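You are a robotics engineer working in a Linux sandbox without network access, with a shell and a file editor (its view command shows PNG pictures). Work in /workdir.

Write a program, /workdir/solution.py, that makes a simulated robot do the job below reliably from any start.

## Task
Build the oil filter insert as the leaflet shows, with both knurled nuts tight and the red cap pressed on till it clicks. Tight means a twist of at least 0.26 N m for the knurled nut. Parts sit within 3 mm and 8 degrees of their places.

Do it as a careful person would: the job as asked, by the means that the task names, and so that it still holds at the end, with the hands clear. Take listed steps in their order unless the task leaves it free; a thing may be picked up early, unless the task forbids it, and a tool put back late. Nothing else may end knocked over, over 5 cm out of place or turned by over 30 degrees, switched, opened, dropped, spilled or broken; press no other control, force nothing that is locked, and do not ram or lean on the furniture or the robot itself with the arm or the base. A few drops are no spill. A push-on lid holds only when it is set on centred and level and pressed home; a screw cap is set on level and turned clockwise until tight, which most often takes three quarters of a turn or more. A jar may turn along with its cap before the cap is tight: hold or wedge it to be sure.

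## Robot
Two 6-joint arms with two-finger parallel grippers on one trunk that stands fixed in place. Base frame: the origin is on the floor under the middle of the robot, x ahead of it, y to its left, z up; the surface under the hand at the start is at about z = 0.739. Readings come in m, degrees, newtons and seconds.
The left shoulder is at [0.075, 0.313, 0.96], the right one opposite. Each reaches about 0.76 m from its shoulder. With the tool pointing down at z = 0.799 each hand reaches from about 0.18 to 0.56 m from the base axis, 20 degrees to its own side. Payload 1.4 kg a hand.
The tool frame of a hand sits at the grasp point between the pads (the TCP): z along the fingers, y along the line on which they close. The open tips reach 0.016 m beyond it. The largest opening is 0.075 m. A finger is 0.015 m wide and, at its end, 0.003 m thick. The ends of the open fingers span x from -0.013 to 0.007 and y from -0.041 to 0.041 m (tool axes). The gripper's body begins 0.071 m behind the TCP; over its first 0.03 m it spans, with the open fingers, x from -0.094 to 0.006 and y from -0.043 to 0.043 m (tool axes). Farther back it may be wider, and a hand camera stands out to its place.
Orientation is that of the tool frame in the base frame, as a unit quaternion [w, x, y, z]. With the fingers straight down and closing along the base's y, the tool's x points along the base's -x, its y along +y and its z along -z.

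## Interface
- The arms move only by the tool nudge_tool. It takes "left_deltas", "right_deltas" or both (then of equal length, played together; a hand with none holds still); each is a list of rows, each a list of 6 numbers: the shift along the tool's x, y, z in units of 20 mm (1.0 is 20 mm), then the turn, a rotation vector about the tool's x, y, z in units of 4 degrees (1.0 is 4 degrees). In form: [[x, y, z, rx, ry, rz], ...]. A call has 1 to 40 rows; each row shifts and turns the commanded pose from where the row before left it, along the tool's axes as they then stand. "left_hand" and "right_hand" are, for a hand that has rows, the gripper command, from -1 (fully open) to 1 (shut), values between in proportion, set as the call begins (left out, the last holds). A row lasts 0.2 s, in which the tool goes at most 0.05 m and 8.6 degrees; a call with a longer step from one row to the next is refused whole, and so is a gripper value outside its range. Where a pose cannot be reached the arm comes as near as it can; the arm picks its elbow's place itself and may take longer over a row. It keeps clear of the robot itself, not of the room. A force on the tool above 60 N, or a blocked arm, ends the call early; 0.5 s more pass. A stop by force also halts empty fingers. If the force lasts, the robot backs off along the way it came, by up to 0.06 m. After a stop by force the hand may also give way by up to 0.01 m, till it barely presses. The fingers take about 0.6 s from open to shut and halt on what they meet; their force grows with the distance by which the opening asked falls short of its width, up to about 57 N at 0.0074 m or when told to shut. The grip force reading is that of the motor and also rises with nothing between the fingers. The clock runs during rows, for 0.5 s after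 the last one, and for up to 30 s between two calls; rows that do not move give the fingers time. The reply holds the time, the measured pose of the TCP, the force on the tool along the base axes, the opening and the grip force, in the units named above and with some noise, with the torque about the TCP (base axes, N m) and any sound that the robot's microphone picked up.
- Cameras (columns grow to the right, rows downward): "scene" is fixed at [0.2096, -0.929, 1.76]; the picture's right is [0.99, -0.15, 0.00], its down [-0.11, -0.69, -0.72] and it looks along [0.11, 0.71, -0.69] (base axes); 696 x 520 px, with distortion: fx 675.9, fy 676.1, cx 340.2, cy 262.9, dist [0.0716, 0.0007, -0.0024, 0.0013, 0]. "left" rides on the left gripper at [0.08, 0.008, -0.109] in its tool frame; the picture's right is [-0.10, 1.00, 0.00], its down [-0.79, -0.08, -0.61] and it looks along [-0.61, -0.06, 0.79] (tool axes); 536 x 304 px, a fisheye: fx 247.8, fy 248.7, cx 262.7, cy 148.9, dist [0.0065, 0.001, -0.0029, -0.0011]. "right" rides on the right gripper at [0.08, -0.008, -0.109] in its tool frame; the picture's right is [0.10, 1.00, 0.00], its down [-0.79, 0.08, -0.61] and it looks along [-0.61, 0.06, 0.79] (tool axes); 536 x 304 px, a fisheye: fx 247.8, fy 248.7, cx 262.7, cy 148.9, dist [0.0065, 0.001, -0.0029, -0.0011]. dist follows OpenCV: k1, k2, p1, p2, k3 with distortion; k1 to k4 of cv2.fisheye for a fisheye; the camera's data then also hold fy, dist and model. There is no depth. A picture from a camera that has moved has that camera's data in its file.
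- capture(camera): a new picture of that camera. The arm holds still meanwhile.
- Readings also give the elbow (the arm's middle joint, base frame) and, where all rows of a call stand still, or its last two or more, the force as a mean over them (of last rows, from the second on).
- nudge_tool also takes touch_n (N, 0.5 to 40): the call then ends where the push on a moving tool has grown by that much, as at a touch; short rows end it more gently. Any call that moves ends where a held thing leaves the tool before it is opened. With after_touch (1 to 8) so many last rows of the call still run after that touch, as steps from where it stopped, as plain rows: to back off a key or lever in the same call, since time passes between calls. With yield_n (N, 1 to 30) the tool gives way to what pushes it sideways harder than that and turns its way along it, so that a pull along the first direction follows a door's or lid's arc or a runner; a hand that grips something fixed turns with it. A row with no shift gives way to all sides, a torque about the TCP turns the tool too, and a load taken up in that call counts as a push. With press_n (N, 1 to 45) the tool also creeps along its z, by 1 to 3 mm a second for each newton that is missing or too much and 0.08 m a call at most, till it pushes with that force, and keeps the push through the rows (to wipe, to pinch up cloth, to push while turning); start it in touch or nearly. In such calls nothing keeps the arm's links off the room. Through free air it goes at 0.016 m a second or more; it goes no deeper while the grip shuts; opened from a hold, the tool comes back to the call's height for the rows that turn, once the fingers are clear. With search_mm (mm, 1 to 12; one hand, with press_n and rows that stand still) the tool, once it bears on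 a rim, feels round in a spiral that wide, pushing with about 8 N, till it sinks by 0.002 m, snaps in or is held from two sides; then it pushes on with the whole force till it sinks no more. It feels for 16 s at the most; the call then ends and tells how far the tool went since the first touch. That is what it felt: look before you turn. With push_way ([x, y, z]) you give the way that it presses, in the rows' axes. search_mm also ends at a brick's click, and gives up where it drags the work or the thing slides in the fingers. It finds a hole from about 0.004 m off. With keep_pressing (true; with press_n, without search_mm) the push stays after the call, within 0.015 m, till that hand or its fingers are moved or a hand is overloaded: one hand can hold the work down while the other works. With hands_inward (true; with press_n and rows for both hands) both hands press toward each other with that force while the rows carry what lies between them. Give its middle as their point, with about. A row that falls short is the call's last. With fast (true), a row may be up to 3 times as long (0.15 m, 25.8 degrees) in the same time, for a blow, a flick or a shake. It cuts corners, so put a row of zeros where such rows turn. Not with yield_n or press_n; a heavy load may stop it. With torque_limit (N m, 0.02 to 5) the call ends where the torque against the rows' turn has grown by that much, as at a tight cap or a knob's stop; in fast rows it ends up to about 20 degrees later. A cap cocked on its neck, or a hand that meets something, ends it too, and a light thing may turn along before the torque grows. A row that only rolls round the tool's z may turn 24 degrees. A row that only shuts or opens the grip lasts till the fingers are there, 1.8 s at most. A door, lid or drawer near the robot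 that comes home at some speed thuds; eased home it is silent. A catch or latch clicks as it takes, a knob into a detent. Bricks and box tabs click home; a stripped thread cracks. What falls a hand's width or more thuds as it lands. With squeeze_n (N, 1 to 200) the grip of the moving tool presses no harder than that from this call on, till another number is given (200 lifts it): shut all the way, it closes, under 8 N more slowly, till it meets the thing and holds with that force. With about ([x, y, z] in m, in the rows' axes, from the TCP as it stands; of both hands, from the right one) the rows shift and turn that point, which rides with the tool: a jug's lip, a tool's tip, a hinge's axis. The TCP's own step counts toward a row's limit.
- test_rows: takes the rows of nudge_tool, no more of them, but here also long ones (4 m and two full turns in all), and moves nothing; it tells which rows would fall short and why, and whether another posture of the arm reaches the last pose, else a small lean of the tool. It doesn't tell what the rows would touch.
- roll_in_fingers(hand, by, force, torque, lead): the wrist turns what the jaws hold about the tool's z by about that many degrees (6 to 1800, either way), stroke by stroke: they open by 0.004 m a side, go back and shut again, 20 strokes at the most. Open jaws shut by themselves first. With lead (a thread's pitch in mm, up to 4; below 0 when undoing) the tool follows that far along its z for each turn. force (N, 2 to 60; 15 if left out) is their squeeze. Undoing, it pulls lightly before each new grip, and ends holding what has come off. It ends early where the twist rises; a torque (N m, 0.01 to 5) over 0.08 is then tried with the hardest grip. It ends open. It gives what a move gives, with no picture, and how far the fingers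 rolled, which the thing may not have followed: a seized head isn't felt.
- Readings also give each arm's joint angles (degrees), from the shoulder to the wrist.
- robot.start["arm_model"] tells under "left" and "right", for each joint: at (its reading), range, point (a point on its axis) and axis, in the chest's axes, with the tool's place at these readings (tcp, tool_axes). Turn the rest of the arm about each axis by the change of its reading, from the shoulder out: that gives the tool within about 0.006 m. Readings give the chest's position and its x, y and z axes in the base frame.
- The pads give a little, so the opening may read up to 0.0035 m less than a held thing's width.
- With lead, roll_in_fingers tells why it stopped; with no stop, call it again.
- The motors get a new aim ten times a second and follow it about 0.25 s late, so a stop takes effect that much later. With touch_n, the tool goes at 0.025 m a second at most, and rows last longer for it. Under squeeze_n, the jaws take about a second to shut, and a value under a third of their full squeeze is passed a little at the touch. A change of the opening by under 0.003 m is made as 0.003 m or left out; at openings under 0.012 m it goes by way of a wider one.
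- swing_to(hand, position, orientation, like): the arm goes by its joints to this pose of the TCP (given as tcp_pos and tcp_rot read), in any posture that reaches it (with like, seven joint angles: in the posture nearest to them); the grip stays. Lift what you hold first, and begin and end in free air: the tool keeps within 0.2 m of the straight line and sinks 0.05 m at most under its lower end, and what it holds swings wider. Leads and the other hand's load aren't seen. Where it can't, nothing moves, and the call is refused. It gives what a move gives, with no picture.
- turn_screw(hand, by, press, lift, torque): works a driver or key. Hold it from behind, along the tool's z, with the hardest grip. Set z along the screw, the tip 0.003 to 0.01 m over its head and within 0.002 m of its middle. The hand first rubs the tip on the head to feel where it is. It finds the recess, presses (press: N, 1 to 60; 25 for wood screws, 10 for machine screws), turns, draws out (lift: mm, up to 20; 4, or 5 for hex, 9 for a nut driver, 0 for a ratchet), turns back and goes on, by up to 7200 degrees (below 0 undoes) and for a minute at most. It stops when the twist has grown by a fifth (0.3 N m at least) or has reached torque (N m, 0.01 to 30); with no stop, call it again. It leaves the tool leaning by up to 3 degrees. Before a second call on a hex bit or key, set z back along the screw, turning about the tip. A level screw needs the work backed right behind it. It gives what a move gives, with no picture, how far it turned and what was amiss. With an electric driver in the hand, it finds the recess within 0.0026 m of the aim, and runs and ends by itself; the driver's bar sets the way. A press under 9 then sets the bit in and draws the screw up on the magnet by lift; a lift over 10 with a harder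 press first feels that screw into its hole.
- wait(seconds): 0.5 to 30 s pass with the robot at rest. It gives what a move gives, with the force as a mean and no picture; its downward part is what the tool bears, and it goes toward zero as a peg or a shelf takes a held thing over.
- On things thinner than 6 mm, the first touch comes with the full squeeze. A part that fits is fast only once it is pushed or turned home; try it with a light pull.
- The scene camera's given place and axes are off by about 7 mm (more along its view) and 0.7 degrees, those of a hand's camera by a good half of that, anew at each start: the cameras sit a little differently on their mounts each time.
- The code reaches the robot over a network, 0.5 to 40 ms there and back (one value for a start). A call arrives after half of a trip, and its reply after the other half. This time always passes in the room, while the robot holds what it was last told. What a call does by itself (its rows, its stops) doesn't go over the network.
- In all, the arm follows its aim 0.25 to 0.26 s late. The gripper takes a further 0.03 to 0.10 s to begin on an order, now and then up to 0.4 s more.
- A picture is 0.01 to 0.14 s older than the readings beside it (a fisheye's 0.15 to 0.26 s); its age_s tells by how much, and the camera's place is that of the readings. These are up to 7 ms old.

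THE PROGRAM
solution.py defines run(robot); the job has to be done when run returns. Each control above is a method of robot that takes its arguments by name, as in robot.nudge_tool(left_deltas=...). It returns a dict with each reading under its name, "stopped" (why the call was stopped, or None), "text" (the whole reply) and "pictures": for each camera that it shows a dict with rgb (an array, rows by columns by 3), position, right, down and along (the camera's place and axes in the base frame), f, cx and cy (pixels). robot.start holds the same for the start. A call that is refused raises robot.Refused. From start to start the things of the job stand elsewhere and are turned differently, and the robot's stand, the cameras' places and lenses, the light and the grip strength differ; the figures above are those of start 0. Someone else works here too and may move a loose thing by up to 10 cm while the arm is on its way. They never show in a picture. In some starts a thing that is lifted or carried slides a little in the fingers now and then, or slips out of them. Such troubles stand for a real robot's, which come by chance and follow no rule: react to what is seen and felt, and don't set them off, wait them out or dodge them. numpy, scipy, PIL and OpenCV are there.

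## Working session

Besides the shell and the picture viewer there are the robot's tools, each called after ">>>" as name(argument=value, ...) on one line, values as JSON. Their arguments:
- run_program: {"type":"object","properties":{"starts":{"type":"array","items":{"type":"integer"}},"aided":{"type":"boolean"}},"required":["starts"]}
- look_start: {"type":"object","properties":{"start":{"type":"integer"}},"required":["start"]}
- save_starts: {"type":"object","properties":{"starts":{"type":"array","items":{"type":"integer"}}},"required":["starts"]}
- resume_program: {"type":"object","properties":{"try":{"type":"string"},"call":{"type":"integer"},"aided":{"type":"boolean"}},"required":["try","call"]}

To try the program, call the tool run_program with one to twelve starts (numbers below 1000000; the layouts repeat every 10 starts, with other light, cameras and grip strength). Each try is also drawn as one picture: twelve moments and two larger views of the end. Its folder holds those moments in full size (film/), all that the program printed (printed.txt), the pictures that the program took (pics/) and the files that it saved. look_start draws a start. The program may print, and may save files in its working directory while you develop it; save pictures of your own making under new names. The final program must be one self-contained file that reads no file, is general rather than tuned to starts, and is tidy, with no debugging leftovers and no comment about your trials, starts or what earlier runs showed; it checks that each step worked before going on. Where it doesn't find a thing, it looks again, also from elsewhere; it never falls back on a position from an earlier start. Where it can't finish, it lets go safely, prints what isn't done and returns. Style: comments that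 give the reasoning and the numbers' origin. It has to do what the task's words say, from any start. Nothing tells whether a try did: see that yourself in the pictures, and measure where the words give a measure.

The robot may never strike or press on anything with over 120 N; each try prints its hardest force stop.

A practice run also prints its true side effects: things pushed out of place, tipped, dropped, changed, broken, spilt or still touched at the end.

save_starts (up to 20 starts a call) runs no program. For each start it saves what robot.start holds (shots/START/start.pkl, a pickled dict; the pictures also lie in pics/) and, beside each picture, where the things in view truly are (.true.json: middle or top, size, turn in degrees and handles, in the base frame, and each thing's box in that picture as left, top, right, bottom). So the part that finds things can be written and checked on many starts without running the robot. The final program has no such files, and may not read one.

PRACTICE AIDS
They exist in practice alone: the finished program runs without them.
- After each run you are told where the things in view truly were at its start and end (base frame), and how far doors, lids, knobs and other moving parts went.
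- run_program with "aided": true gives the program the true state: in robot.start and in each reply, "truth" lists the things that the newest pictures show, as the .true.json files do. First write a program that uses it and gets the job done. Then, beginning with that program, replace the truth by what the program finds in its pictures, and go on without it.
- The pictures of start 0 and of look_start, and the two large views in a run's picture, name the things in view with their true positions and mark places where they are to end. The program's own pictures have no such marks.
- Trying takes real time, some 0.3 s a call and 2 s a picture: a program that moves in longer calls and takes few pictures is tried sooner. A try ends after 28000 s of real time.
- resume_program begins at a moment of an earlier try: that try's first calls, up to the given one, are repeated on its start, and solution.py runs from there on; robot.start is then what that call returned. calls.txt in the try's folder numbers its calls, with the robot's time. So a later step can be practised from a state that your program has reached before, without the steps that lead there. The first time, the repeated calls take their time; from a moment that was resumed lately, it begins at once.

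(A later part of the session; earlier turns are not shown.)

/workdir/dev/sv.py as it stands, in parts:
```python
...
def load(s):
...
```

```bash
cd /workdir && cat src/a_basics.py src/c_parts.py
```

```text
"""Builds the oil filter insert: bush, shaft, 8 candles, 2 tubes, top plate, 2 nuts, gear, cap.

The arms' readings are several degrees off, so each arm first calibrates itself on the drilled
base, which is bolted to the bench. All later work is done in the base's frame, here "the world":
origin on the bench under the middle of the base, y along the line of the two tie rods, z up.
Parts are found and measured by laying their known outlines on the edges in the pictures.
The base is too far off for a hand that points straight down, so every grasp leans; a small
planner chooses the hand, its lean and its heading for reach and clearance.
Lengths are in metres and angles in radians, unless a name or a comment says otherwise.
"""
import collections
import contextlib
import functools
import itertools

import cv2
import numpy as np
from scipy.ndimage import gaussian_filter1d, maximum_filter
from scipy.spatial import ConvexHull
from scipy.spatial.distance import cdist
from scipy.spatial.transform import Rotation

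MM = 1e-3
DEG = np.pi / 180
EX, EY, EZ = np.eye(3)
norm = np.linalg.norm


class Trouble(Exception):
    """A step did not work out."""


# ---------------------------------------------------------------- geometry
# A pose is a 4 x 4 matrix; most helpers also take stacks of them.

def unit(v):
    return v / (norm(v, axis=-1, keepdims=True) + 1e-12)


def turn(axis, angle):
    """Rotation matrices about coordinate axis 0, 1 or 2."""
    angle = np.asarray(angle, float)
    i, j = (axis + 1) % 3, (axis + 2) % 3
    R = np.zeros(angle.shape + (3, 3))
    R[..., axis, axis] = 1
    R[..., i, i] = R[..., j, j] = np.cos(angle)
    R[..., j, i] = np.sin(angle)
    R[..., i, j] = -np.sin(angle)
    return R


def rot_exp(v):
    return cv2.Rodrigues(np.array(v, float))[0]


def rot_log(R):
    return Rotation.from_matrix(R).as_rotvec()


def pose(p=(0, 0, 0), R=np.eye(3)):
    p, R = np.asarray(p, float), np.asarray(R, float)
    T = np.zeros(np.broadcast_shapes(p.shape[:-1], R.shape[:-2]) + (4, 4))
    T[..., :3, :3], T[..., :3, 3], T[..., 3, 3] = R, p, 1
    return T


def inv(T):
    R = np.swapaxes(T[..., :3, :3], -1, -2)
    return pose(-(R @ T[..., :3, 3:])[..., 0], R)


def apply(T, P):
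    """Points P (n x 3) carried by each pose of T."""
    return np.asarray(P, float) @ np.swapaxes(T[..., :3, :3], -1, -2) + T[..., None, :3, 3]


def point(T, p):
    return T[..., :3, :3] @ np.asarray(p, float) + T[..., :3, 3]


def shifted(T, d):
    return pose(T[..., :3, 3] + d, T[..., :3, :3])


def moved(T, d):
    """T shifted by d[:3] and turned about its own origin by the rotation vector d[3:]."""
    return pose(T[:3, 3] + d[:3], rot_exp(d[3:]) @ T[:3, :3])


def offset(A, B):
    """The d for which moved(B, d) is A."""
    return np.r_[A[:3, 3] - B[:3, 3], rot_log(A[:3, :3] @ B[:3, :3].T)]


def upright(p, yaw=0.0):
    return pose(p, turn(2, yaw))


def yaw_of(T):
    return np.arctan2(T[..., 1, 0], T[..., 0, 0])


def lean_of(T):
    return np.arccos(np.clip(T[..., 2, 2], -1, 1))


def wrap(angle, period=2 * np.pi):
    return (angle + period / 2) % period - period / 2


def ring(radius, count, z=0.0, phase=0.0):
    a = phase + np.arange(count) * 2 * np.pi / count
    return np.c_[radius * np.cos(a), radius * np.sin(a), np.full(count, z)]


def grid(*axes):
    return np.stack(np.meshgrid(*axes, indexing="ij"), -1).reshape(-1, len(axes))


def attitude(heading, lean):
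    """Tool axes with a level closing line and the fingers leaning from down toward heading."""
    return turn(2, heading) @ turn(1, np.pi - np.asarray(lean))


# ---------------------------------------------------------------- arm kinematics
# Link lengths and joint ranges are those of robot.start["arm_model"], with the right arm's
# signs. Poses here are relative to the point where the first axis meets the shoulder's level.

SHOULDER, UPPER_ARM, WRIST = 0.02, 0.264, 0.074
FOREARM, TOOL = np.array([-0.06, 0, 0.245]), np.array([0.044, 0, 0.1663])
JOINT_LOW = np.array([-148, -88, 2, -88, 2, -118]) * DEG
JOINT_HIGH = np.array([148, 118, 175, 88, 178, 118]) * DEG


def chain(q):
    """The tool's pose, and a point on each joint's axis and its direction."""
    R1 = turn(2, q[..., 0])
    R2 = R1 @ turn(1, q[..., 1])
    R3 = R2 @ turn(1, q[..., 2])
    R4 = R3 @ turn(1, q[..., 3])
    R = R4 @ turn(0, q[..., 4] - np.pi / 2) @ turn(2, q[..., 5])
    shoulder = R1[..., 0] * SHOULDER
    elbow = shoulder + R2[..., 2] * UPPER_ARM
    wrist = elbow + R3 @ FOREARM
    hub = wrist + R4[..., 2] * WRIST
    points = np.stack([0 * hub, shoulder, elbow, wrist, hub, hub], -2)
    axes = np.stack([R1[..., 2], R1[..., 1], R1[..., 1], R1[..., 1], R4[..., 0], R[..., 2]], -2)
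    return pose(hub + R @ TOOL, R), points, axes


def joints_for(T):
    """Joint angles with the elbow up; a pose out of reach gives a straight elbow."""
    hub = T[..., :3, 3] - T[..., :3, :3] @ TOOL
    q1 = np.arctan2(hub[..., 1], hub[..., 0])
    M = turn(2, -q1) @ T[..., :3, :3]
    pitch = np.arctan2(M[..., 0, 2], M[..., 2, 2]) % (2 * np.pi)
    q5 = np.arccos(np.clip(M[..., 1, 2], -1, 1))
    N = turn(0, np.pi / 2 - q5) @ turn(1, -pitch) @ M
    x = np.hypot(hub[..., 0], hub[..., 1]) - SHOULDER - WRIST * np.sin(pitch)
    z = hub[..., 2] - WRIST * np.cos(pitch)
    a, b = UPPER_ARM, norm(FOREARM)
    bend = np.arccos(np.clip((x * x + z * z - a * a - b * b) / (2 * a * b), -1, 1))
    q2 = np.arctan2(x, z) - np.arctan2(b * np.sin(bend), a + b * np.cos(bend))
    q3 = bend + np.arctan2(-FOREARM[0], FOREARM[2])
    return np.stack([q1, q2, q3, pitch - q2 - q3, q5, np.arctan2(N[..., 1, 0], N[..., 0, 0])], -1)


def motion_per_joint(points, axes, at):
    """6 x 6: shift of the point at, and turn, for a unit turn of each joint."""
    return np.c_[np.cross(axes, at - points), axes].T


def sag_levers(q):
    """For the three pitch joints: how far out from each the weight behind it hangs."""
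    T, points, axes = chain(q)
    weight = points[..., 4, :] + 0.06 * T[..., :3, 2]
    levers = np.cross(axes[..., 1:4, :], weight[..., None, :] - points[..., 1:4, :])
    return -levers[..., 2]



# ---------------------------------------------------------------- the kit
# For clearance, what stands on the bench is a set of posts: upright boxes with rounded corners,
# as rows of x, y, yaw, half length, half width, rounding radius and top.

def post(centre, radius, top, half=(0, 0), yaw=0.0):
    return np.array([[centre[0], centre[1], yaw, *half, radius, top]])


def ball_row(a, b, radius, count):
    return np.c_[np.linspace(a, b, count), np.full(count, radius)]


class Shape:
    """A part that is round about its z axis, measured in mm from its lowest point.

    sections are (from z, to z, radius there, radius here), circles are (z, radius) of the rims and
    colour borders that show, bores are (z, radius) of dark holes; more is any further outline.
    face is the height of the edges by which it is searched for, holds are the heights at which
    the fingers may take it, with their tips above floor, period is the turn after which it looks
    and fits the same, tilts are the angles of its axis at which it can rest on a flat top, and
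    warm are the sections of brass, bronze or red plastic.
    """

    def __init__(self, name, sections, circles=(), bores=(), more=(), sides=None,
                 face=0, holds=(), floor=0, period=0, tilts=(0,), warm=(), paint=None, close_up=None):
        self.name, self.face, self.holds, self.period = name, face * MM, np.array(holds) * MM, period * DEG
        self.sections, self.floor, self.paint = np.array(sections, float) * MM, floor * MM, paint
        self.sides = self.sections if sides is None else self.sections[list(sides)]
        self.height, self.radius = self.sections[:, 1].max(), self.sections[:, 2:].max()
        edges = [circle_edge(r * MM, z * MM) for z, r in circles]
        edges += [circle_edge(r * MM, z * MM, brighter=1) for z, r in bores]
        self.edges = np.vstack(edges + list(more) + [np.zeros((0, 10))])
        self.close_up = self.edges if close_up is None else np.vstack(close_up)
        self.balls = np.vstack([self.section_balls(*section) for section in self.sections])
        self.rests = [self.resting(tilt * DEG) for tilt in tilts]
        self.rim = self.rim_points(warm)

    def rim_points(self, warm):
        """Opposite pairs of points on the silhouette: z, radius, angle from its side toward its top
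        end, and 1 where the part is warmer in colour than the bench, or -1."""
        rows, slim = [], self.height > 4 * self.radius
        for k, (low, high, r0, r1) in enumerate(self.sections):
            count, warmth = int((high - low) / min(18 * MM, self.height / 3) + 0.75), 1 if k in warm else -1
            rows += [(low + t * (high - low), r0 + t * (r1 - r0), angle, warmth)
                     for t in (np.arange(count) + 0.5) / count for angle in (0, np.pi)]
        foot, head = self.sections[[0, -1] if slim else [self.sections[:, 2].argmax()] * 2]
        for angle in np.linspace(0, np.pi, 3 if slim else 5 + int(self.radius / (13 * MM)))[1:-1]:
            rows += [(foot[0], foot[2], angle - np.pi, warmth), (head[1], head[3], angle, warmth)]
        return np.array(rows)

    def resting(self, tilt):
        """The pose with that tilt in which the middle is over the origin and the lowest point at 0."""
        lowest = (self.sections[:, :2] * np.cos(tilt) - self.sections[:, 2:] * np.sin(tilt)).min()
        return pose([-self.height / 2 * np.sin(tilt), 0, -lowest], turn(1, tilt))

    @staticmethod
    def section_balls(low, high, *radii):
        radius, half = max(radii), (high - low) / 2
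        if half >= radius:
            return ball_row((low + radius) * EZ, (high - radius) * EZ, radius, int(2 * half / radius))
        half = max(half, 3 * MM)
        centres = np.vstack([ring(r, int(r / (2 * MM)) + 3, low + half)
                             for r in np.arange(radius - half, 0, -16 * MM)] + [(low + half) * EZ])
        return np.c_[centres, np.full(len(centres), half)]

    def width_at(self, z):
        """What the pads, 8 mm to either side of z, close on."""
        low, high = self.sections[:, :2].T
        return 2 * self.sections[(low < z + 8 * MM) & (high > z - 8 * MM), 2:].max()

    def columns(self, T, grow=0.0):
        low, high, radius = self.sections[:, 0], self.sections[:, 1], self.sections[:, 2:]
        radius = radius.max(1) if grow >= 0 else radius.min(1)
        return np.c_[T[:3, 3] + np.outer(low - grow, T[:3, 2]), np.tile(T[:3, 2], (len(low), 1)),
                     high - low + 2 * grow, radius + grow]

    def posts(self, T):
        axis, rows = T[:3, 2], []
        level = norm(axis[:2])
        if self.radius > self.height and level > 0.04:  # a leaning disc fills little of its box
            return np.vstack([post(centre, radius, centre[2] + radius)
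                              for centre, radius in zip(apply(T, self.balls[:, :3]), self.balls[:, 3])])
        for low, high, *radii in self.sections:
            middle, half = point(T, (low + high) / 2 * EZ), (high - low) / 2
            top = middle[2] + half * abs(axis[2]) + max(radii) * level
            # Seen from above, a leaning cylinder is a box whose corners are the rounder the steeper it is.
            corner = max(radii) * abs(axis[2])
            rows.append(post(middle, corner, top, (half * level, max(radii) - corner),
                             np.arctan2(axis[1], axis[0])))
        return np.vstack(rows)

    def outline(self, view, T, others=()):
        """The edges that show in the view with the thing at T among other columns."""
        eye = point(inv(T), view.eye)
        far, bearing = np.hypot(eye[0], eye[1]) + 1e-9, np.arctan2(eye[1], eye[0])
        edges = [self.close_up if norm(eye) < 0.27 else self.edges]
        for low, high, r0, r1 in self.sides:
            grazing = (r0 + (eye[2] - low) * (r1 - r0) / (high - low)) / far
            for side in (-1, 1) if abs(grazing) < 0.9 else ():
                out = turn(2, bearing + side * np.arccos(grazing))[:, 0]
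                edges.append(line_edge(out * r0 + EZ * low, out * r1 + EZ * high, out))
        outline = carried(T, np.vstack(edges))
        hiding = np.vstack([self.columns(T, -0.15 * MM), np.reshape(others, (-1, 8))])
        return outline[view.sees(outline[:, :3], hiding)]

    def tint(self, views, T, others=()):
        """About 1 where the views show the shape's paint, if it has any, with the thing at T."""
        if self.paint is None:
            return 1.0
        spots, hue = apply(T, self.paint[0]), self.paint[1]
        light = np.vstack([sample(v.light, v.pixels(spots))[v.sees(spots, others)] for v in views] + [np.ones(3)])
        return np.median(np.log(light + DARKNESS) @ hue)


class Block(Shape):
    """A rack: a box on the bench, with its half sides and its top in mm."""

    def __init__(self, name, half, top, period):
        self.half = np.array(half) * MM
        super().__init__(name, [(0, top, min(half), min(half))], more=[box_edge(self.half, top * MM)],
                         sides=[], face=top, period=period)

    def posts(self, T):
        return post(T[:3, 3], 0, self.height, self.half, yaw_of(T))


class Thing:
    """A shape at its pose T. It has to rise by depth to come free of what it sits in or on; on
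    the way down, the close fit begins at the height mouth."""

    def __init__(self, shape, T, depth=0.0, mouth=None):
        self.shape, self.T, self.depth, self.mouth = shape, T, depth, depth if mouth is None else mouth

    @property
    def place(self):
        return self.T[:3, 3]

    @property
    def middle(self):
        return point(self.T, self.shape.height / 2 * EZ)


def gear_teeth(z):
    """24 teeth between the radii of 23 and 27 mm; the first is 4.5 degrees from the square's axis."""
    angles = (15 * np.arange(24)[:, None] + 4.5 + [-4.7, -1.7, 1.7, 4.7]).ravel() * DEG
    corners = turn(2, angles)[:, :, 0] * np.tile([23, 27, 27, 23], 24)[:, None] * MM + z * MM * EZ
    along = unit(np.roll(corners, -1, 0) - corners)
    return np.c_[(np.roll(corners, -1, 0) + corners) / 2, along, np.cross(along, EZ), np.zeros(96)]


def square_edges(levels):
    """The edges of each face of a square post, given as (z, half side) in mm."""
    edges = []
    for (low, a), (high, b) in zip(levels, levels[1:]):
        corners = np.array([[a, -a, low], [a, a, low], [b, b, high], [b, -b, high]]) * MM
        out = unit(np.array([high - low, 0, a - b]))
        edges += [line_edge(corners[k - 1], corners[k], out, 0, 0.7 * MM) for k in range(3)]
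    return np.vstack([carried(upright(0 * EZ, yaw * DEG), np.vstack(edges)) for yaw in range(0, 360, 90)])


# Weights for the logarithms of red, green and blue light. They give 1 for a pale red cap and for
# the plate's yellow rings, and about 0 for grey steel; wood and brass give about 0 with RED, too.
RED, YELLOW = np.array([1, -1.6, 0.6]) / 1.3, np.array([0.5, 0.5, -1]) / 1.1
DISC_TOP, PLATE_TOP, CAP_LEVEL = 40 * MM, 146 * MM, 178 * MM
PITCH_RADIUS = 60 * MM
STATIONS = ring(PITCH_RADIUS, 10, phase=np.pi / 2)[:, :2]
ROD_PLACES, SOCKETS = STATIONS[[0, 5]], STATIONS[[1, 2, 3, 4, 6, 7, 8, 9]]
BASE = Shape("base", [(8, 40, 78, 78)], circles=[(40, 78)], bores=[(40, 12.5)], sides=[],
             more=[circle_edge(8.5 * MM, DISC_TOP, s, 1) for s in SOCKETS])
BASE_FOOT = Block("base", (90, 90), 8, 90)
ROD = Shape("rod", [(0, 116, 4, 4), (116, 122, 4, 2)], circles=[(122, 2)])
RACK = Block("candle rack", (52.7, 52.7), 24, 90)
HOLDER = Block("shaft holder", (26, 84), 32, 180)
BUSH = Shape("bush", [(0, 2, 10, 12), (2, 17, 12, 12), (17, 29, 18, 17.6)], sides=[1, 2],
             circles=[(2, 12), (17, 18), (29, 17.6)], bores=[(29, 8.4)], face=29, holds=[23], floor=17,
             tilts=[0, 180, 90, 68], warm=[0, 1, 2])
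SHAFT = Shape("shaft", [(0, 26, 7, 7), (26, 32, 12, 12), (32, 106, 9, 9), (106, 138, 7, 7),
                        (138, 151, 6, 6), (151, 161, 2.5, 2.5)], sides=[0, 1, 2, 3],
              circles=[(26, 12), (32, 12), (106, 9), (138, 7)], holds=[70, 92, 122], period=90, tilts=[92.5, 0])
SQUARE = square_edges([(1, 5), (12, 5), (15, 2.5)])  # the shaft's, from the level of the gear's foot
CANDLE = Shape("candle", [(0, 16, 8, 8), (16, 24, 11, 11), (24, 108, 10.5, 10.5), (108, 116, 11, 11),
                          (116, 119, 7, 7), (119, 127, 7, 3)],
               circles=[(16, 11), (24, 11), (108, 11), (116, 11), (116, 7), (127, 3)], holds=[78, 98, 112],
               tilts=[90, 0], warm=[1, 3])
TUBE = Shape("tube", [(0, 100, 8, 8)], circles=[(0, 8), (100, 8)], bores=[(100, 5.2)],
             holds=[50, 70, 83, 94], tilts=[90, 0])
PLATE = Shape("top plate", [(0, 6, 75, 75), (6, 22, 17.5, 17.5)], circles=[(6, 75), (22, 17.5)],
              bores=[(22, 7.6)], sides=[1], face=6, holds=[15], floor=6, period=180,
              more=[circle_edge(7.6 * MM, 6 * MM, s) for s in SOCKETS]
              + [circle_edge(r * MM, 6 * MM, s) for s in ROD_PLACES for r in (4.6, 9.3)],
              paint=(np.vstack([ring(7 * MM, 6, 6 * MM) + [*s, 0] for s in ROD_PLACES]), YELLOW))
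NUT = Shape("nut", [(0, 4, 10, 10), (4, 16, 12.8, 12.8)], circles=[(0, 10), (4, 12.8), (16, 12.8)],
            bores=[(16, 4.2)], sides=[1], face=16, holds=[9], tilts=[0, 180, 90], warm=[0, 1])
GEAR_HOLE = [box_edge((5.7 * MM, 5.7 * MM), z * MM, 1, 0.8 * MM) for z in (0, 14)]
GEAR = Shape("gear", [(0, 14, 27, 27)], circles=[(0, 24), (14, 24)], sides=[], face=14, holds=[8], period=90,
             tilts=[0, 90], more=GEAR_HOLE, close_up=[*GEAR_HOLE, gear_teeth(0), gear_teeth(14)])
CAP = Shape("cap", [(0, 13, 9, 9), (13, 15, 9, 7)], circles=[(0, 9), (13, 9)], bores=[(0, 3)], sides=[0],
            face=13, holds=[8], paint=(ring(5 * MM, 8, 9 * MM), RED), tilts=[0, 180, 90], warm=[0, 1])
STOWAGE = {  # what each rack holds: shape, where its foot is, and how deep it sits, in mm
    RACK: [(CANDLE, (x, y, 8), 16) for x in (-28, 28) for y in (-28, 28)],
    HOLDER: [(SHAFT, (0, 0, 6), 26), (TUBE, (0, -58, 32), 23), (TUBE, (0, 58, 32), 23)]}
WEIGHTS = {BUSH: 1.2, SHAFT: 2.4, CANDLE: 0.8, TUBE: 0.9, PLATE: 3.0, NUT: 0.5, GEAR: 1.9, CAP: 0.05}  # newtons
# Shaft and bush are both loose, and may rattle and leap for as long as the one is rocked on the
# other. So these parts are let go the moment they are down.
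ON_SHAFT = (SHAFT, PLATE, GEAR, CAP)
STEPS = [  # the leaflet's: shape, places (the far candles first), and foot, depth and mouth in mm
    (BUSH, [(0, 0)], 23, 17, 17), (SHAFT, [(0, 0)], 26, 26, 26),
    (CANDLE, SOCKETS[np.argsort(-SOCKETS[:, 0])], 24, 16, 16), (TUBE, ROD_PLACES, 40, 122, 122),
    (PLATE, [(0, 0)], 140, 47, 35), (NUT, ROD_PLACES, 152.3, 9.7, 9.7),
    (GEAR, [(0, 0)], 162.5, 24.5, 12), (CAP, [(0, 0)], CAP_LEVEL / MM, 9, 9)]
KIT = {RACK: 2, HOLDER: 1, **{shape: len(places) for shape, places, *_ in STEPS}}
```

```bash
cd /workdir && grep -n PRESS src/*.py dev/build.sh dev/bundle.py dev/common.py dev/main_a.py | head; cat dev/build.sh; cat dev/main_a.py; cat dev/lg.py; cat dev/t116.py; cd dev && python lg.py 090_start105 | tail -50 | cut -c1-420
```

```text
src/k_job.py:153:            if self.is_fast(cap) and force > PRESS:
dev/common.py:7:LOG=open('log.txt','w');SHOTS=open('shots.bin','wb');PRESS=0;JOB=[None]
#!/bin/bash
# usage: build.sh [dev main]
cd /workdir; cat src/*.py > dev/lib.py; cp dev/lib.py solution.py
if [ -n "$1" ]; then cat dev/common.py dev/$1 >> solution.py; else python3 dev/strip.py; fi
python3 -m py_compile solution.py && wc -l solution.py
python3 dev/undef.py
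LIMIT=int(open('/workdir/tmp/limit.txt').read())
@hook(Job,'to_do')
def _(old,b):
    if b.arms[0].robot.n>LIMIT: say('LIMIT');print('call limit');raise KeyboardInterrupt
    return old(b)
import sys,re
keep=False
for r in sys.argv[1:]:
    print('==',r)
    for l in open('/workdir/runs/%s/log.txt'%r):
        if re.match(r'\d+ stock',l) or ' stock ' in l:
            l=re.sub(r' (seat|slot|found) .{3,4} \S+ \d+','',l);l=re.sub(r' leaflet( \S+){4}','',l)
            if l.strip().endswith('[]') and len(l)<30: continue
        elif not re.search('TROUBLE|DROP|sought|STOPOVER|GIVEUP|caught',l) and not keep: continue
        keep='sought' in l and 'askew' not in l
        print(re.sub(r' askew \S+','',l.strip())[:330])
import pickle,sys,numpy as np
L=pickle.load(open('../runs/%s/log.pkl'%sys.argv[1],'rb'));lo,hi=map(int,sys.argv[2:4])
f=lambda v,k=1:','.join('%.0f'%(x*k) for x in v)
for n,k,a,r in L:
    if lo<=n<=hi and k=='nudge_tool':
        h='left' if 'left_deltas' in a else 'right'
        T={t['name'].split()[-1]:t for t in r.get('truth') or []}
        print(n,len(a[h+'_deltas']),'tcp',f(r[h+'_tcp_pos'],1e3),'F',f(r[h+'_ft_force']),'w%.1f'%(r[h+'_width']*1e3),*['%s %s t%s y%s'%(x[0],f(T[x]['centre'],1e3),T[x].get('tilt'),T[x].get('yaw')) for x in sys.argv[4:] if x in T],r.get('heard') or '',(r.get('stopped') or '')[:90])
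== 090_start105
109 bush l 35/23  seen -0.3,0.2,0.0 69 at -0.1,-0.1,-0.5 grip 0.1,-0.2,0.1 79  grip 0.5,0.4,-0.7 77 B hover 0.4,-0.3,21.9 caught 2.2,-0.7,16.7 end 1.3,-0.0,16.8 grip -0.8,-0.3,0.8 89 B grip -0.0,0.1,0.1 92 B grip 2.1,0.1,1.7 80 B hover 2.2,-0.7,23.6 end -0.2,-1.0,0.7 seen -0.4,0.4,-0.2 84
1121 cap r 35/8  seen -0.2,2.5,0.2 92 at 0.1,0.5,1.4 grip -0.5,0.3,-0.4 71  grip -0.2,-0.0,0.3 93  hover -0.5,-0.1,13.9 end 0.5,0.0,-0.3 22 -1.0,-1.3,0.6 36 1.1,-1.1,1.4 48 -0.1,-0.4,-1.7 48 3.4,-0.4,2.1 TROUBLE 1148 the cap did not click
seen 2.6,-2.8,-0.1 361202 stock 16 lacking ['cap']
sought cap -50.5,-36.1,155.1 86 74 1211 cap r 95/8 STOPOVER seen 0.1,-0.3,-0.2 74 at -0.8,-0.4,0.6 grip -0.1,0.6,0.2 73  grip 0.0,-0.7,-0.2 77  hover -0.1,0.1,4.1 end -0.2,0.1,-0.1 sought cap -183.3,-389.2,8.4 90 76
1241 cap r -70/8 STOPOVER seen 0.5,-0.1,0.1 95 at 0.1,0.5,0.1 grip -0.6,0.0,-0.4 73  grip -0.0,0.1,0.0 96  hover -0.4,-1.3,3.6 end -0.6,-0.3,0.3 sought cap -181.7,-39.5,9.0 92 67
1271 cap l 60/8  seen 1.2,0.2,0.1 58 at -0.2,-0.4,1.8 grip 0.3,0.3,-2.5 58  TROUBLE 1283 the cap is held so that it cannot be set in
grip -0.6,-0.4,1.1 60  hover 0.3,-0.6,4.8 end -0.1,-0.1,0.1 sought cap -180.9,-40.0,9.0 86 66 1354 stock 16 lacking []
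sought cap -181.2,-39.4,8.5 85 74 1364 cap r 80/8 STOPOVER seen -0.3,-2.2,0.0 69 at 0.3,-0.3,-0.2 grip -0.8,-0.1,-0.8 72  grip 0.0,0.2,-0.3 72  hover 0.4,-0.2,4.0 end -0.0,-0.2,0.7 sought cap -178.5,-393.9,8.5 93 74
1394 cap r -60/8 STOPOVER seen 0.1,-0.3,0.1 79 at -1.1,-0.5,0.0 grip -0.1,0.2,-0.5 92  grip 0.2,-0.1,0.2 90  hover -0.5,-0.2,2.5 end -0.2,-0.9,1.3 sought cap -178.2,-41.4,8.9 90 77
1425 cap r 70/8 STOPOVER seen -0.7,-0.7,0.1 70 at 5.7,4.5,15.2 TROUBLE 1431 something keeps the hand from the cap
sought cap -179.8,-39.7,8.9 90 68 1491 cap r 60/8  seen -0.4,-1.1,0.1 58 at 0.3,0.7,0.7 grip 1.5,0.1,0.9 48  grip 0.0,-0.5,-0.2 51  hover -0.1,-0.9,11.6 caught 2.3,1.9,6.5 end 0.3,0.5,5.8 seen -2.9,0.2,-0.4 49 TROUBLE 1519 the cap is not where it should be
```

```bash
cd /workdir && cat dev/common.py dev/devbot.py | head -200; cat src/h_a_search.py; ls runs | tail -30; ls runs/090_start105 | head -50; df -h /workdir | tail -1
```

```text
import sys,pickle,time,copy,traceback; sys.path.insert(0,'/workdir/dev')
import ck
from rec import Rec
np.set_printoptions(precision=1,suppress=True,linewidth=200)
SC=np.r_[[1e3]*3,[1/DEG]*3]
LOG=open('log.txt','w');SHOTS=open('shots.bin','wb');PRESS=0;JOB=[None]
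def say(*a,end='\n'): print(*a,end=end,file=LOG,flush=True)
def note(tag,d,*more): say(' '+tag,','.join('%.1f'%x for x in (d*SC)[:3]),*more,end='')
def NUTYAW(arm): return ''
def hook(cls,name):
    def deco(f):
        old=getattr(cls,name);setattr(cls,name,lambda *a,**k:f(old,*a,**k))
    return deco
def checkpoint(b,name='ck'): ck.dump(b.__dict__,'%s%d.pkl'%(name,b.arms[0].robot.n),globals())
@hook(Arm,'look')
def _(old,a):
    v=old(a);b=JOB[0]
    ck.dump(dict(n=a.robot.n,arm=a.name,view=v,T0=v.T,tool=a.tool,width=a.width,things=[(t.shape,next((x.carried for x in b.arms if x.held is t),t.T)) for t in b.things],k=b.things.index(a.held) if a.held else None,truth=a.robot.log[-1][3].get('truth')),SHOTS,globals());return v
@hook(Job,'work_on')
def _(old,b,seat): checkpoint(b);old(b,seat);say()
@hook(Job,'take_stock')
def _(old,b,step):
    checkpoint(b,'st');say(b.arms[0].robot.n,'stock',len(b.views),end='');old(b,step);say(' lacking',[s.name for s in KIT if b.lacking(s)])
@hook(Job,'free_hands')
def _(old,b): checkpoint(b,'tr');old(b)
@hook(Job,'__init__')
def _(old,b,robot):
    JOB[0]=b
    if robot.n:
        b.__dict__=ck.load(RESUME,globals(),robot);skip=['get_ready']+['look_around']*('/st' not in RESUME)
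        b.__dict__.setdefault('tried',[]);b.__dict__.setdefault('sounds',[]);b.__dict__.setdefault('tight',[s for s in b.__dict__.get('fast',[]) if s.shape is NUT])
        for a in b.arms: a.sounds=b.sounds;a.read(robot.start)
        for k in skip:
            def once(*a,k=k,old=getattr(Job,k)):
                setattr(Job,k,old)
                if k=='look_around' and '/tr' in RESUME: b.free_hands();b.look_around((b.to_do() or b.seats[-1:])[0].shape)
            setattr(Job,k,once)
    else: old(b,robot)
RESUME='/workdir/runs/'+open('/workdir/tmp/resume.txt').read().strip()+'.pkl'
real_run=run
def run(robot):
    robot=Rec(robot,int(RESUME.split('/')[-1][2:-4]) if robot.start.get('clock',9)>1 else 0)
    try: real_run(robot)
    except KeyboardInterrupt: pass
    finally: pickle.dump(robot.log,open('log.pkl','wb'))
from kin import *
import pickle
class Dev:
    def __init__(s,robot):
        s.r=robot;s.last=robot.start;s.log=[]
        s.cmd={h:s.pose(h) for h in SIDE}
    def pose(s,h): return np.array(s.last[h+'_tcp_pos']),q2R(s.last[h+'_tcp_rot'])
    def q(s,h): return canon(h,s.last[h+'_joint angles'])
    def rows(s,start,poses):
        p0,R0=start;out=[]
        for p,R in poses:
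            out.append([float(v) for v in np.r_[R0.T@(p-p0)/.02,deg(logR(R0.T@R))/4]]);p0,R0=p,R
        return out
    def send(s,h,poses,**k):
        for i in range(0,len(poses),40):
            s.last=s.r.nudge_tool(**{h+'_deltas':s.rows(s.cmd[h],poses[i:i+40])},**k);s.cmd[h]=poses[i:i+40][-1]
        p,R=s.pose(h)
        print(h,'cmd',np.round(s.cmd[h][0],4),'err mm',np.round((p-s.cmd[h][0])*1e3,1),'deg',np.round(deg(logR(R@s.cmd[h][1].T)),2),'q',np.round(deg(s.q(h)),1),'F',s.last[h+'_ft_force'],s.last[h+'_ft_torque'],'w',s.last[h+'_width'],s.last['stopped'])
        return s.last
    def joint(s,h,p,R,still=2,**k):
        q1=ik(h,np.array(p,float),R);assert ok(q1),(p,None if q1 is None else deg(q1))
        q0=ik(h,*s.cmd[h]);n=1
        while True:
            ps=[fk(h,q0+(q1-q0)*i/n) for i in range(n+1)]
            if all(np.linalg.norm(a[0]-b[0])<.035 and np.linalg.norm(logR(a[1].T@b[1]))<rad(7) for a,b in zip(ps,ps[1:])):break
            n+=1
        return s.send(h,ps[1:]+[ps[-1]]*still,**k)
    def line(s,h,p,R=None,step=.02,still=2,**k):
        p0,R0=s.cmd[h];p=np.array(p,float);R=R0 if R is None else R;v=logR(R0.T@R)
        n=int(max(1,np.ceil(np.linalg.norm(p-p0)/step),np.ceil(deg(np.linalg.norm(v))/5)))
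        ps=[(p0+(p-p0)*i/n,R0@rotv(v*i/n)) for i in range(1,n+1)]
        assert all(ok(ik(h,*x)) for x in ps)
        return s.send(h,ps+[ps[-1]]*still,**k)
    def snap(s,c,tag=''):
        r=s.r.capture(camera=c);p=r['pictures'][c]
        s.log.append(dict(cam=c,pic=p,state={k:v for k,v in s.last.items() if k not in('pictures','truth','text')},truth=r.get('truth'),tag=tag,cmd=dict(s.cmd)));return p
    def save(s): pickle.dump(s.log,open('log.pkl','wb'))


# ---------------------------------------------------------------- parts that have fallen

def contrasts(view, blur):
    """Two complex numbers for each pixel: its edge, with twice the normal's angle, and the way in
    which the colour gets cooler. Steel is cooler than wood; brass, bronze and red are warmer."""
    gx, gy = view.slopes()
    slope = gx + 1j * gy
    edge, cooler = (slope * slope).mean(2), slope[..., 2] - slope[..., 0]
    both = np.dstack([edge / (abs(edge) + 0.1 ** 2), cooler / np.hypot(abs(cooler), 0.12)])
    inside = view.framed(np.dstack(np.meshgrid(*map(np.arange, view.size))), 4)[..., None]
    return cv2.GaussianBlur(both.view(np.float32) * inside * view.novel[..., None], (0, 0), blur) * inside


def rim_contrast(view, shape, middles, axes, blur):
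    """How well each point of a shape's rim shows, for many middles and axes. Pixels are complex here."""
    z, radius, angle, warmth = np.float32(shape.rim.T)
    marks = middles[:, None] + axes[:, None] * [[-0.5], [0], [0.5]] * shape.height
    marks, t = np.complex64(view.pixels(marks) @ [1, 1j]), 2 * z / float(shape.height) - 1
    way = unit(marks[:, 2:] - marks[:, :1])
    far = np.float32(norm(middles - view.eye, axis=1, keepdims=True))
    roundness = np.float32(abs(((middles - view.eye) * axes).sum(1, keepdims=True))) / far + 1e-3
    uv = marks @ np.array([t * (t - 1) / 2, 1 - t * t, t * (t + 1) / 2])
    uv += way * float(view.focus[0]) / far * radius * (1j * np.cos(angle) + roundness * np.sin(angle))
    undo = np.conj(way * (1j * roundness * np.cos(angle) + np.sin(angle)))
    undo /= abs(undo) + 1e-12
    found = sample(contrasts(view, blur), np.stack([uv.real, uv.imag], -1)).view(np.complex64)
    warmth = warmth * ((warmth > 0) | (axes[:, 2:] < 0.9))  # upright steel mirrors the wood
    return ((found[..., 0] * undo + warmth * found[..., 1]) * undo).real


class Search:
    """Seeks a part that rests in any way between the corners low and high: on the bench, on one of
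    the posts, with an end on each, or propped up. Random guesses are scored, and the best are varied."""
    CELL = 5 * MM

    def __init__(self, views, low, high, posts, fences, columns):
        axes = [np.arange(a, b, self.CELL) for a, b in zip(low, high)]
        self.views, self.low, self.size, self.spots = views, np.array(low), list(map(len, axes)), grid(*axes, [-0.1])
        over = lambda posts: post_gaps(self.spots[:, None], np.zeros(1), posts)
        tops, self.fenced = (over(posts) < 3 * MM) * posts[:, 6], over(fences).min(1) < -5 * MM
        # Nothing stays on top of a tall narrow post, so that is put out of sight.
        broad = tops[:, posts[:, 4] + posts[:, 5] > 15 * MM]
        self.ground = np.where(tops.max(1) > broad.max(1) + 20 * MM, 1.0, tops.max(1))
        self.spots[:, 2] = self.ground + 12 * MM
        self.seen = np.array([v.sees(self.spots, columns) & (norm(self.spots - v.eye, axis=1) < 0.5) for v in views])
        # Guesses go where all views show some contrast.
        busy = [sample(cv2.GaussianBlur(norm(contrasts(v, 0.5), axis=2), (0, 0), 6), v.pixels(self.spots))
                for v in views]
        count = self.seen.sum(0)
        self.odds = np.exp(2 * (self.seen * np.log(np.add(busy, 0.01))).sum(0) / np.maximum(count, 1))
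        self.odds = self.odds * (count > 1) * ~self.fenced + 1e-9

    def cell(self, P):
        steps = np.round((P[..., :2] - self.low) / self.CELL).astype(np.int32)
        return np.ravel_multi_index(np.moveaxis(steps, -1, 0), self.size, "clip")

    def laid(self, shape, rest, guesses):
        """Poses for rows of x, y, yaw, and the rise and tilt by which a prop changes the rest. A part
        lies on the highest line that joins a point of the ground before its middle with one behind."""
        spans = np.linspace(0.04, 0.44, 5) * (shape.height if abs(rest[2, 2]) < 0.9 else 2 * shape.radius)
        reach = turn(2, guesses[:, 2])[:, :2, 0] * spans[:, None, None]
        before, behind = (zip(spans, self.ground[self.cell(guesses[:, :2] + side * reach)]) for side in (1, -1))
        level, slope = np.full((2, len(guesses)), -1.0)
        for (a, front), (b, back) in itertools.product(before, behind):
            middle = (front * b + back * a) / (a + b)
            level, slope = np.maximum(level, middle), np.where(middle > level, (front - back) / (a + b), slope)
        # One that stands on a small foot, or is propped up, goes by the ground under its middle alone.
        alone = (rest[2, 2] > 0.99 and shape.height > shape.radius) | (guesses[:, 3] != 0) & (abs(slope) > 0.8)
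        level, slope = np.where(alone, self.ground[self.cell(guesses)], level), slope * ~alone
        R = turn(2, guesses[:, 2]) @ turn(1, guesses[:, 4] - np.arctan(slope))
        return pose(np.c_[guesses[:, :2], level + guesses[:, 3] + (abs(slope) > 0.8)], R) @ rest

    def scores(self, shape, poses, blur):
        """Of two opposite points of the rim the fainter counts, so that a lone edge gains nothing."""
        cells = self.cell(apply(poses, np.outer(shape.rim[:, 0], EZ)))
        middles, total = point(poses, shape.height / 2 * EZ), np.zeros(cells.shape, np.float32)
        possible = (middles[:, 2] > 4 * MM) & (middles[:, 2] < 0.2) & ~self.fenced[self.cell(middles)]
        for view, seen in zip(self.views, self.seen):
            some = seen[cells].any(1) & possible
            total[some] += seen[cells[some]] * rim_contrast(view, shape, middles[some], poses[some, :3, 2], blur)
        total /= self.seen.sum(0)[cells] + 1
        return np.minimum(total[:, ::2], total[:, 1::2]).mean(1)

    def poses(self, shape, rest, propped, rng):
        """The likeliest poses for one way of resting."""
        count = int(np.clip(2 * len(self.spots), 8000, 45000))
        spots = self.spots[rng.choice(len(self.spots), count, p=self.odds / self.odds.sum()), :2]
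        props = rng.normal(0, [7 * MM, 20 * DEG], (count, 2)) * propped
        guesses = np.c_[spots, rng.uniform(0, 2 * np.pi, count), props]
        steps = MM * np.array([1, 1, 2 / shape.height, propped, 2 * propped / max(shape.height, 2 * shape.radius)])
        for blur, keep, brood, apart in ((2.5, 600, 20, 6), (1.5, 150, 40, 6), (0.8, 60, 40, 6), (0.5, 10, 1, 20)):
            poses = self.laid(shape, rest, guesses)
            order = np.argsort(-self.scores(shape, poses, blur))
            # Only the best of like guesses goes on, or one find would crowd out all others.
            _, firsts = np.unique(np.round(guesses[order, :3] / [apart * MM, apart * MM, 2]), axis=0, return_index=True)
            best = np.repeat(order[np.sort(firsts)[:keep]], brood)
            noise = rng.normal(size=(len(best), 6)) * blur * (np.arange(len(best)) % brood > 0)[:, None]
            guesses = guesses[best] + noise[:, :5] * steps
            guesses[:, :2] += poses[best, :2, 2] * noise[:, 5:] * shape.height / 25
        return poses[best]
087_start83
087_start84
087_start85
087_start86
087_start87
087_start88
087_start89
087_start90
087_start91
088_start91
089_start100
089_start101
089_start92
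089_start93
089_start94
089_start95
089_start96
089_start97
089_start98
089_start99
090_start102
090_start104
090_start105
090_start106
090_start107
090_start109
090_start110
090_start111
090_start93
090_start98
calls.txt
ck109.pkl
ck1093.pkl
ck1121.pkl
ck1211.pkl
ck1241.pkl
ck1271.pkl
ck1364.pkl
ck1394.pkl
ck1425.pkl
ck1491.pkl
ck151.pkl
ck178.pkl
ck203.pkl
ck230.pkl
ck256.pkl
ck282.pkl
ck310.pkl
ck337.pkl
ck362.pkl
ck388.pkl
ck418.pkl
ck497.pkl
ck526.pkl
ck551.pkl
ck728.pkl
ck753.pkl
film
film.png
log.pkl
log.txt
pics
printed.txt
shots.bin
solution.py
st109.pkl
st1202.pkl
st1354.pkl
st1482.pkl
st497.pkl
tr1148.pkl
tr1283.pkl
tr1431.pkl
tr448.pkl
/dev/vda        252G   26G   56G  32% /
```

```bash
cd /workdir/dev && python t116.py 090_start105 1135 1160 cap shaft | cut -c1-200; echo; python - <<'E'
import pickle,numpy as np
L=pickle.load(open('../runs/090_start105/log.pkl','rb'))
last=None
for n,k,a,r in L:
    if n<1160: continue
    T={t['name'].split()[-1]:t for t in r.get('truth') or []}
    if 'cap' in T and k=='capture':
        t=T['cap'];s=(tuple(np.round(np.array(t['centre'])*1e3).astype(int)),t.get('tilt'),t.get('yaw'))
        if s!=last: print(n,s, {k:v for k,v in t.items() if k not in('centre','tilt','yaw','name','box','size')} if last is None else '')
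        last=s
E
```

```text
1136 7 tcp 536,14,957 F -1,0,-1 w16.8 c 539,16,944 t1 y-148.0 s 539,17,843 t0 y175.0  
1137 4 tcp 536,14,947 F -1,-0,-1 w16.8 c 539,15,933 t1 y-148.0 s 539,17,843 t0 y175.0  
1138 4 tcp 535,17,957 F -1,-1,-0 w16.8 c 539,17,943 t1 y-148.0 s 539,17,843 t0 y175.0  
1139 4 tcp 536,14,951 F -1,-0,-0 w16.8 c 539,17,938 t1 y-148.0 s 539,17,843 t0 y175.0  
1140 5 tcp 537,15,937 F 3,3,2 w16.8 c 539,17,923 t0 y-148.0 s 539,17,843 t0 y175.0  
1141 19 tcp 536,13,937 F -12,-8,-4 w16.1 c 535,13,940 t36 y-129.0 s 539,17,844 t0 y-96.0  
1142 4 tcp 536,14,938 F -2,-2,-0 w16.1 c 536,13,941 t36 y-129.0 s 539,17,844 t0 y-96.0  
1143 27 tcp 537,14,938 F -7,-5,-3 w16.1 c 537,13,940 t36 y-129.0 s 539,17,844 t0 y-96.0  
1144 4 tcp 536,16,938 F 1,-0,0 w16.1 c 536,14,940 t36 y-129.0 s 539,17,844 t0 y-96.0  
1145 33 tcp 536,15,934 F -8,-6,-3 w16.1 c 536,14,937 t36 y-129.0 s 539,17,843 t0 y-96.0  
1146 4 tcp 538,13,934 F 2,2,1 w16.1 c 537,13,936 t36 y-129.0 s 539,17,843 t0 y-96.0  
1147 33 tcp 540,13,938 F 7,4,2 w16.1 c 539,13,940 t37 y-129.0 s 539,17,843 t0 y-96.0  
1148 4 tcp 537,12,936 F -2,-2,-1 w16.1 c 537,11,938 t36 y-129.0 s 539,17,843 t0 y-96.0  
1149 4 tcp 538,12,935 F 1,1,-0 w26.0 c 487,-16,892 t86 y-131.0 s 539,17,843 t0 y-96.0  
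1150 9 tcp 528,4,976 F -1,-1,-0 w26.0 c 487,-16,892 t86 y-131.0 s 539,17,843 t0 y-96.0  
1153 31 tcp 321,-484,1038 F 2,-0,1 w26.0 c 487,-16,892 t86 y-131.0 s 539,17,843 t0 y-96.0  
1154 14 tcp 436,285,982 F -3,-0,0 w35.9 c 487,-16,892 t86 y-131.0 s 539,17,843 t0 y-96.0  
1157 17 tcp 472,216,980 F -2,-0,-1 w35.9 c 487,-16,892 t86 y-131.0 s 539,17,843 t0 y-96.0  
1160 16 tcp 350,335,991 F -0,-0,-1 w35.9 c 487,-16,892 t86 y-131.0 s 539,17,843 t0 y-96.0  

1162 ((np.int64(487), np.int64(-16), np.int64(892)), 86, -131.0) {'foot_top_z': [0.88, 0.904]}
1222 ((np.int64(487), np.int64(-17), np.int64(914)), 87, -131.0) 
1225 ((np.int64(334), np.int64(-360), np.int64(777)), 91, -93.0) 
1235 ((np.int64(335), np.int64(-360), np.int64(746)), 90, -94.0) 
1252 ((np.int64(336), np.int64(-360), np.int64(758)), 90, -95.0) 
1255 ((np.int64(360), np.int64(-13), np.int64(779)), 89, -49.0) 
1265 ((np.int64(358), np.int64(-12), np.int64(746)), 90, -48.0) 
1283 ((np.int64(356), np.int64(-9), np.int64(753)), 90, -48.0) 
1286 ((np.int64(357), np.int64(-10), np.int64(774)), 100, -41.0) 
1297 ((np.int64(357), np.int64(-13), np.int64(746)), 86, -50.0) 
1375 ((np.int64(358), np.int64(-13), np.int64(756)), 86, -52.0) 
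1378 ((np.int64(335), np.int64(-360), np.int64(778)), 87, -51.0) 
1388 ((np.int64(338), np.int64(-364), np.int64(746)), 90, -50.0) 
1405 ((np.int64(339), np.int64(-365), np.int64(757)), 90, -50.0) 
1408 ((np.int64(360), np.int64(-14), np.int64(777)), 92, -140.0) 
1418 ((np.int64(359), np.int64(-14), np.int64(746)), 90, -139.0) 
1503 ((np.int64(360), np.int64(-15), np.int64(756)), 90, -140.0) 
1506 ((np.int64(538), np.int64(17), np.int64(963)), 179, 110.0) 
1519 ((np.int64(539), np.int64(17), np.int64(931)), 180, 110.0) 
```

```bash
cd /workdir/dev && cat show.py ck.py rec.py; cat ../src/i_plan.py
```

```text
"""show.py run n1 n2 ... : shots with overlays"""
from sv import *
import sys
d=ck.load('../runs/%s/shots.pkl'%sys.argv[1],vars(lib));ims=[];L=[]
if len(sys.argv)<3: print([s['n'] for s in d['shots']])
for s in d['shots']:
    if str(s['n']) in sys.argv[2:]:
        v=s['view'];v.T=s['T0'];TH=s['things']
        out=[sh.outline(v,T,np.vstack([a.columns(shifted(b,-2*MM*EZ),MM) for a,b in TH if b is not T and not (sh is BASE and a is BASE_FOOT)])) for sh,T in TH]
        im=cv2.resize(((v.picture['rgb'][...,::-1]/255.)**.7*255).astype(np.uint8),None,fx=1.8,fy=1.8,interpolation=cv2.INTER_CUBIC)
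        for u in (v.pixels(np.vstack(out)[:,:3])+.5)*1.8-.5: cv2.circle(im,tuple((u*8).round().astype(int).tolist()),5,(0,255,0),-1,cv2.LINE_AA,3)
        ims.append(im);L.append(s['n'])
        if os.environ.get('TR'): print(s['n'],[(t['name'],t['centre'],t.get('yaw'),{k:x for k,x in t.items() if k not in('name','centre','yaw','box','size')}) for t in s['truth'] or [] if any(k in t['name'] for k in os.environ['TR'].split(','))])
if ims: mont(ims,'../tmp/m.png',2,labels=L)
"""checkpoints: pickle the job without robot; classes and shapes by name"""
import pickle,io
def dump(obj,path,G):
    names={id(v):k for k,v in G.items() if (isinstance(v,type) and v.__module__==G['Thing'].__module__) or isinstance(v,G['Shape'])}
    class P(pickle.Pickler):
        def persistent_id(s,o):
            if id(o) in names: return names[id(o)]
            if type(o).__name__ in('Rec','Fake'): return '@robot'
        def reducer_override(s,o):
            if isinstance(o,G['View']): return (G['View'],(o.picture,o.T,o.blockers))
            return NotImplemented
    f=open(path,'wb') if isinstance(path,str) else path;P(f,4).dump(obj);f.flush()
def load(path,G,robot=None):
    class U(pickle.Unpickler):
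        def persistent_load(s,k): return robot if k=='@robot' else G[k]
    import os
    if path.endswith('shots.pkl') and not os.path.exists(path):
        f=open(path[:-3]+'bin','rb');S=[]
        try:
            while 1: S.append(U(f).load())
        except EOFError: pass
        L=path.replace('shots','log');return dict(shots=S,log=pickle.load(open(L,'rb')) if os.path.exists(L) else [])
    return U(open(path,'rb')).load()
import pickle,time,numpy as np
class Rec:
    """proxy that counts and logs the calls"""
    def __init__(s,robot,n=0): s._r=robot;s.start=robot.start;s.Refused=robot.Refused;s.n=n;s.log=[]
    def __getattr__(s,k):
        if k.startswith('_'): raise AttributeError(k)
        f=getattr(s._r,k)
        def call(**a):
            r=f(**a);s.n+=1
            s.log.append((s.n,k,a,{x:y for x,y in r.items() if x!='pictures'}));return r
        return call


# ---------------------------------------------------------------- choosing grasps
# A grasp is given by the height along the part, the lean from its axis, and the spin about it.

LEANS, SPINS = np.arange(-175, 181, 5) * DEG, np.arange(48) * 7.5 * DEG
WIDE, NARROW, PINCH = 6.5 * MM, 4 * MM, 3 * MM  # between open finger and part: on taking, on letting go, at least
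FREE = 8 * MM  # how far above what it sat in a part begins and ends its way
BRISK = 12 * MM  # a row's step where a part slides in its seat


def grasp_poses(shape):
    """Tool poses in the part's frame (holds x leans x spins)."""
    poses, along, beside = [], np.cos(LEANS), abs(np.sin(LEANS))
    for hold in shape.holds:
        # Near its top, a part is taken by the middle of the finger's tip; lower down, by the whole
        # pad. From the side, the tips end short of the bench on which it may lie.
        beyond = np.where(beside > 0.85, np.minimum(shape.width_at(hold) / 2 - (2 + 2 * abs(along)) * MM, 8 * MM),
                          8 * MM if hold > shape.height - 16 * MM else 14 * MM)
        tip = beyond * abs(along) + 5 * MM * beside + 2.5 * MM
        height = np.where(along > 0, np.maximum(hold, shape.floor + tip), np.minimum(hold, shape.height - tip))
        back = pose(MM * EX + np.outer(beyond - FINGERTIP[2], EZ))
        poses.append(pose(height[:, None, None] * EZ, attitude(SPINS, LEANS[:, None])) @ back[:, None])
    return np.array(poses)


def discomfort(gaps, room):
    """0 with 6 mm to spare all round and 10 degrees at each joint; about 1 for each that is used up."""
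    cost = (np.clip(1 - gaps / (6 * MM), 0, None) ** 2).sum(-1) + np.clip(1 - room / (10 * DEG), 0, None) ** 2
    return np.where((gaps.min(-1) > 0.5 * MM) & (room > 0), cost, np.inf)


def rate_poses(space, tools, rise, opening, leeway=0.0):
    """The cost of each tool pose, from which the tool also has to go straight up by rise."""
    cost = np.full(tools.shape[:-2], np.inf)
    fit = tools[..., 2, 2] < -np.cos(68 * DEG)
    q, room = space.arm.model.joints(tools[fit])
    room = np.minimum(room, space.arm.model.joints(shifted(tools[fit], rise * EZ))[1])
    fit[fit] = room > 0
    if fit.any():
        q = q[room > 0]
        # The wrist is calibrated best about its middle.
        twist = 0.04 * ((q[:, 4] - np.pi / 2) ** 2 + q[:, 5] ** 2)
        cost[fit] = discomfort(space.gaps(q, opening) + leeway, room[room > 0]) + twist
    return cost


def rate_grasps(space, thing, gap):
    """The cost of each grasp on a thing where it is, or where it is to go. At a pinch, the hand
    may brush the bench and what is low."""
    shape = thing.shape
    space = space.beside(thing)
    leeway = np.r_[space.posts[:, 6] < DISC_TOP + 5 * MM, 1, 0, 0] * 3 * MM * (gap == PINCH)
    return np.array([rate_poses(space, thing.T @ tools, thing.depth + FREE, shape.width_at(hold) + 2 * gap, leeway)
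                     for hold, tools in zip(shape.holds, grasp_poses(shape))])


def best_grasp(shape, taking, leaving):
    """The cost and the index of the grasp that suits both taking and leaving a part best."""
    alike = round(2 * np.pi / shape.period) if shape.period else len(SPINS)
    leaving = np.tile(leaving.reshape(*leaving.shape[:2], alike, -1).min(2), alike)
    # A steep hand sees the part's foot and hardly sags. A low hold gives that foot a short
    # lever, and leaves a part that slides some length to slide on.
    holds = shape.holds[:, None, None]
    cost = taking + leaving + (LEANS[:, None] - 15 * DEG) ** 2 + 4 * holds + 0.2 * (holds > shape.height - 20 * MM)
    return cost.min(), np.unravel_index(cost.argmin(), cost.shape)


def way_out(space, T, opening):
    """A pose straight behind or above T at which the open fingers are well clear of everything."""
    lengths, options = np.arange(0, 101, 5) * MM, []
    for up, back in ((1, 0), (1, 1), (0, 1), (-0.4, 1)):
        poses = shifted(T, lengths[:, None] * unit(up * EZ - back * T[:3, 2]))
        q, room = space.arm.model.joints(poses)
        gaps = space.clearance(q, opening)
        reached = np.logical_and.accumulate(room > min(room[0], 0) - 0.8 * DEG) & (lengths > 0)
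        pinched = np.maximum.accumulate(np.maximum(min(gaps[0], 4 * MM) - MM - gaps, 0))
        merit = np.minimum(gaps, 15 * MM) - 0.1 * abs(lengths - 45 * MM) + 0.01 * np.minimum(room, 5 * DEG)
        options += zip((merit - 5 * pinched)[reached], poses[reached])
    if not options:
        raise Trouble("the hand has no way out")
    return max(options, key=lambda option: option[0])[1]
```

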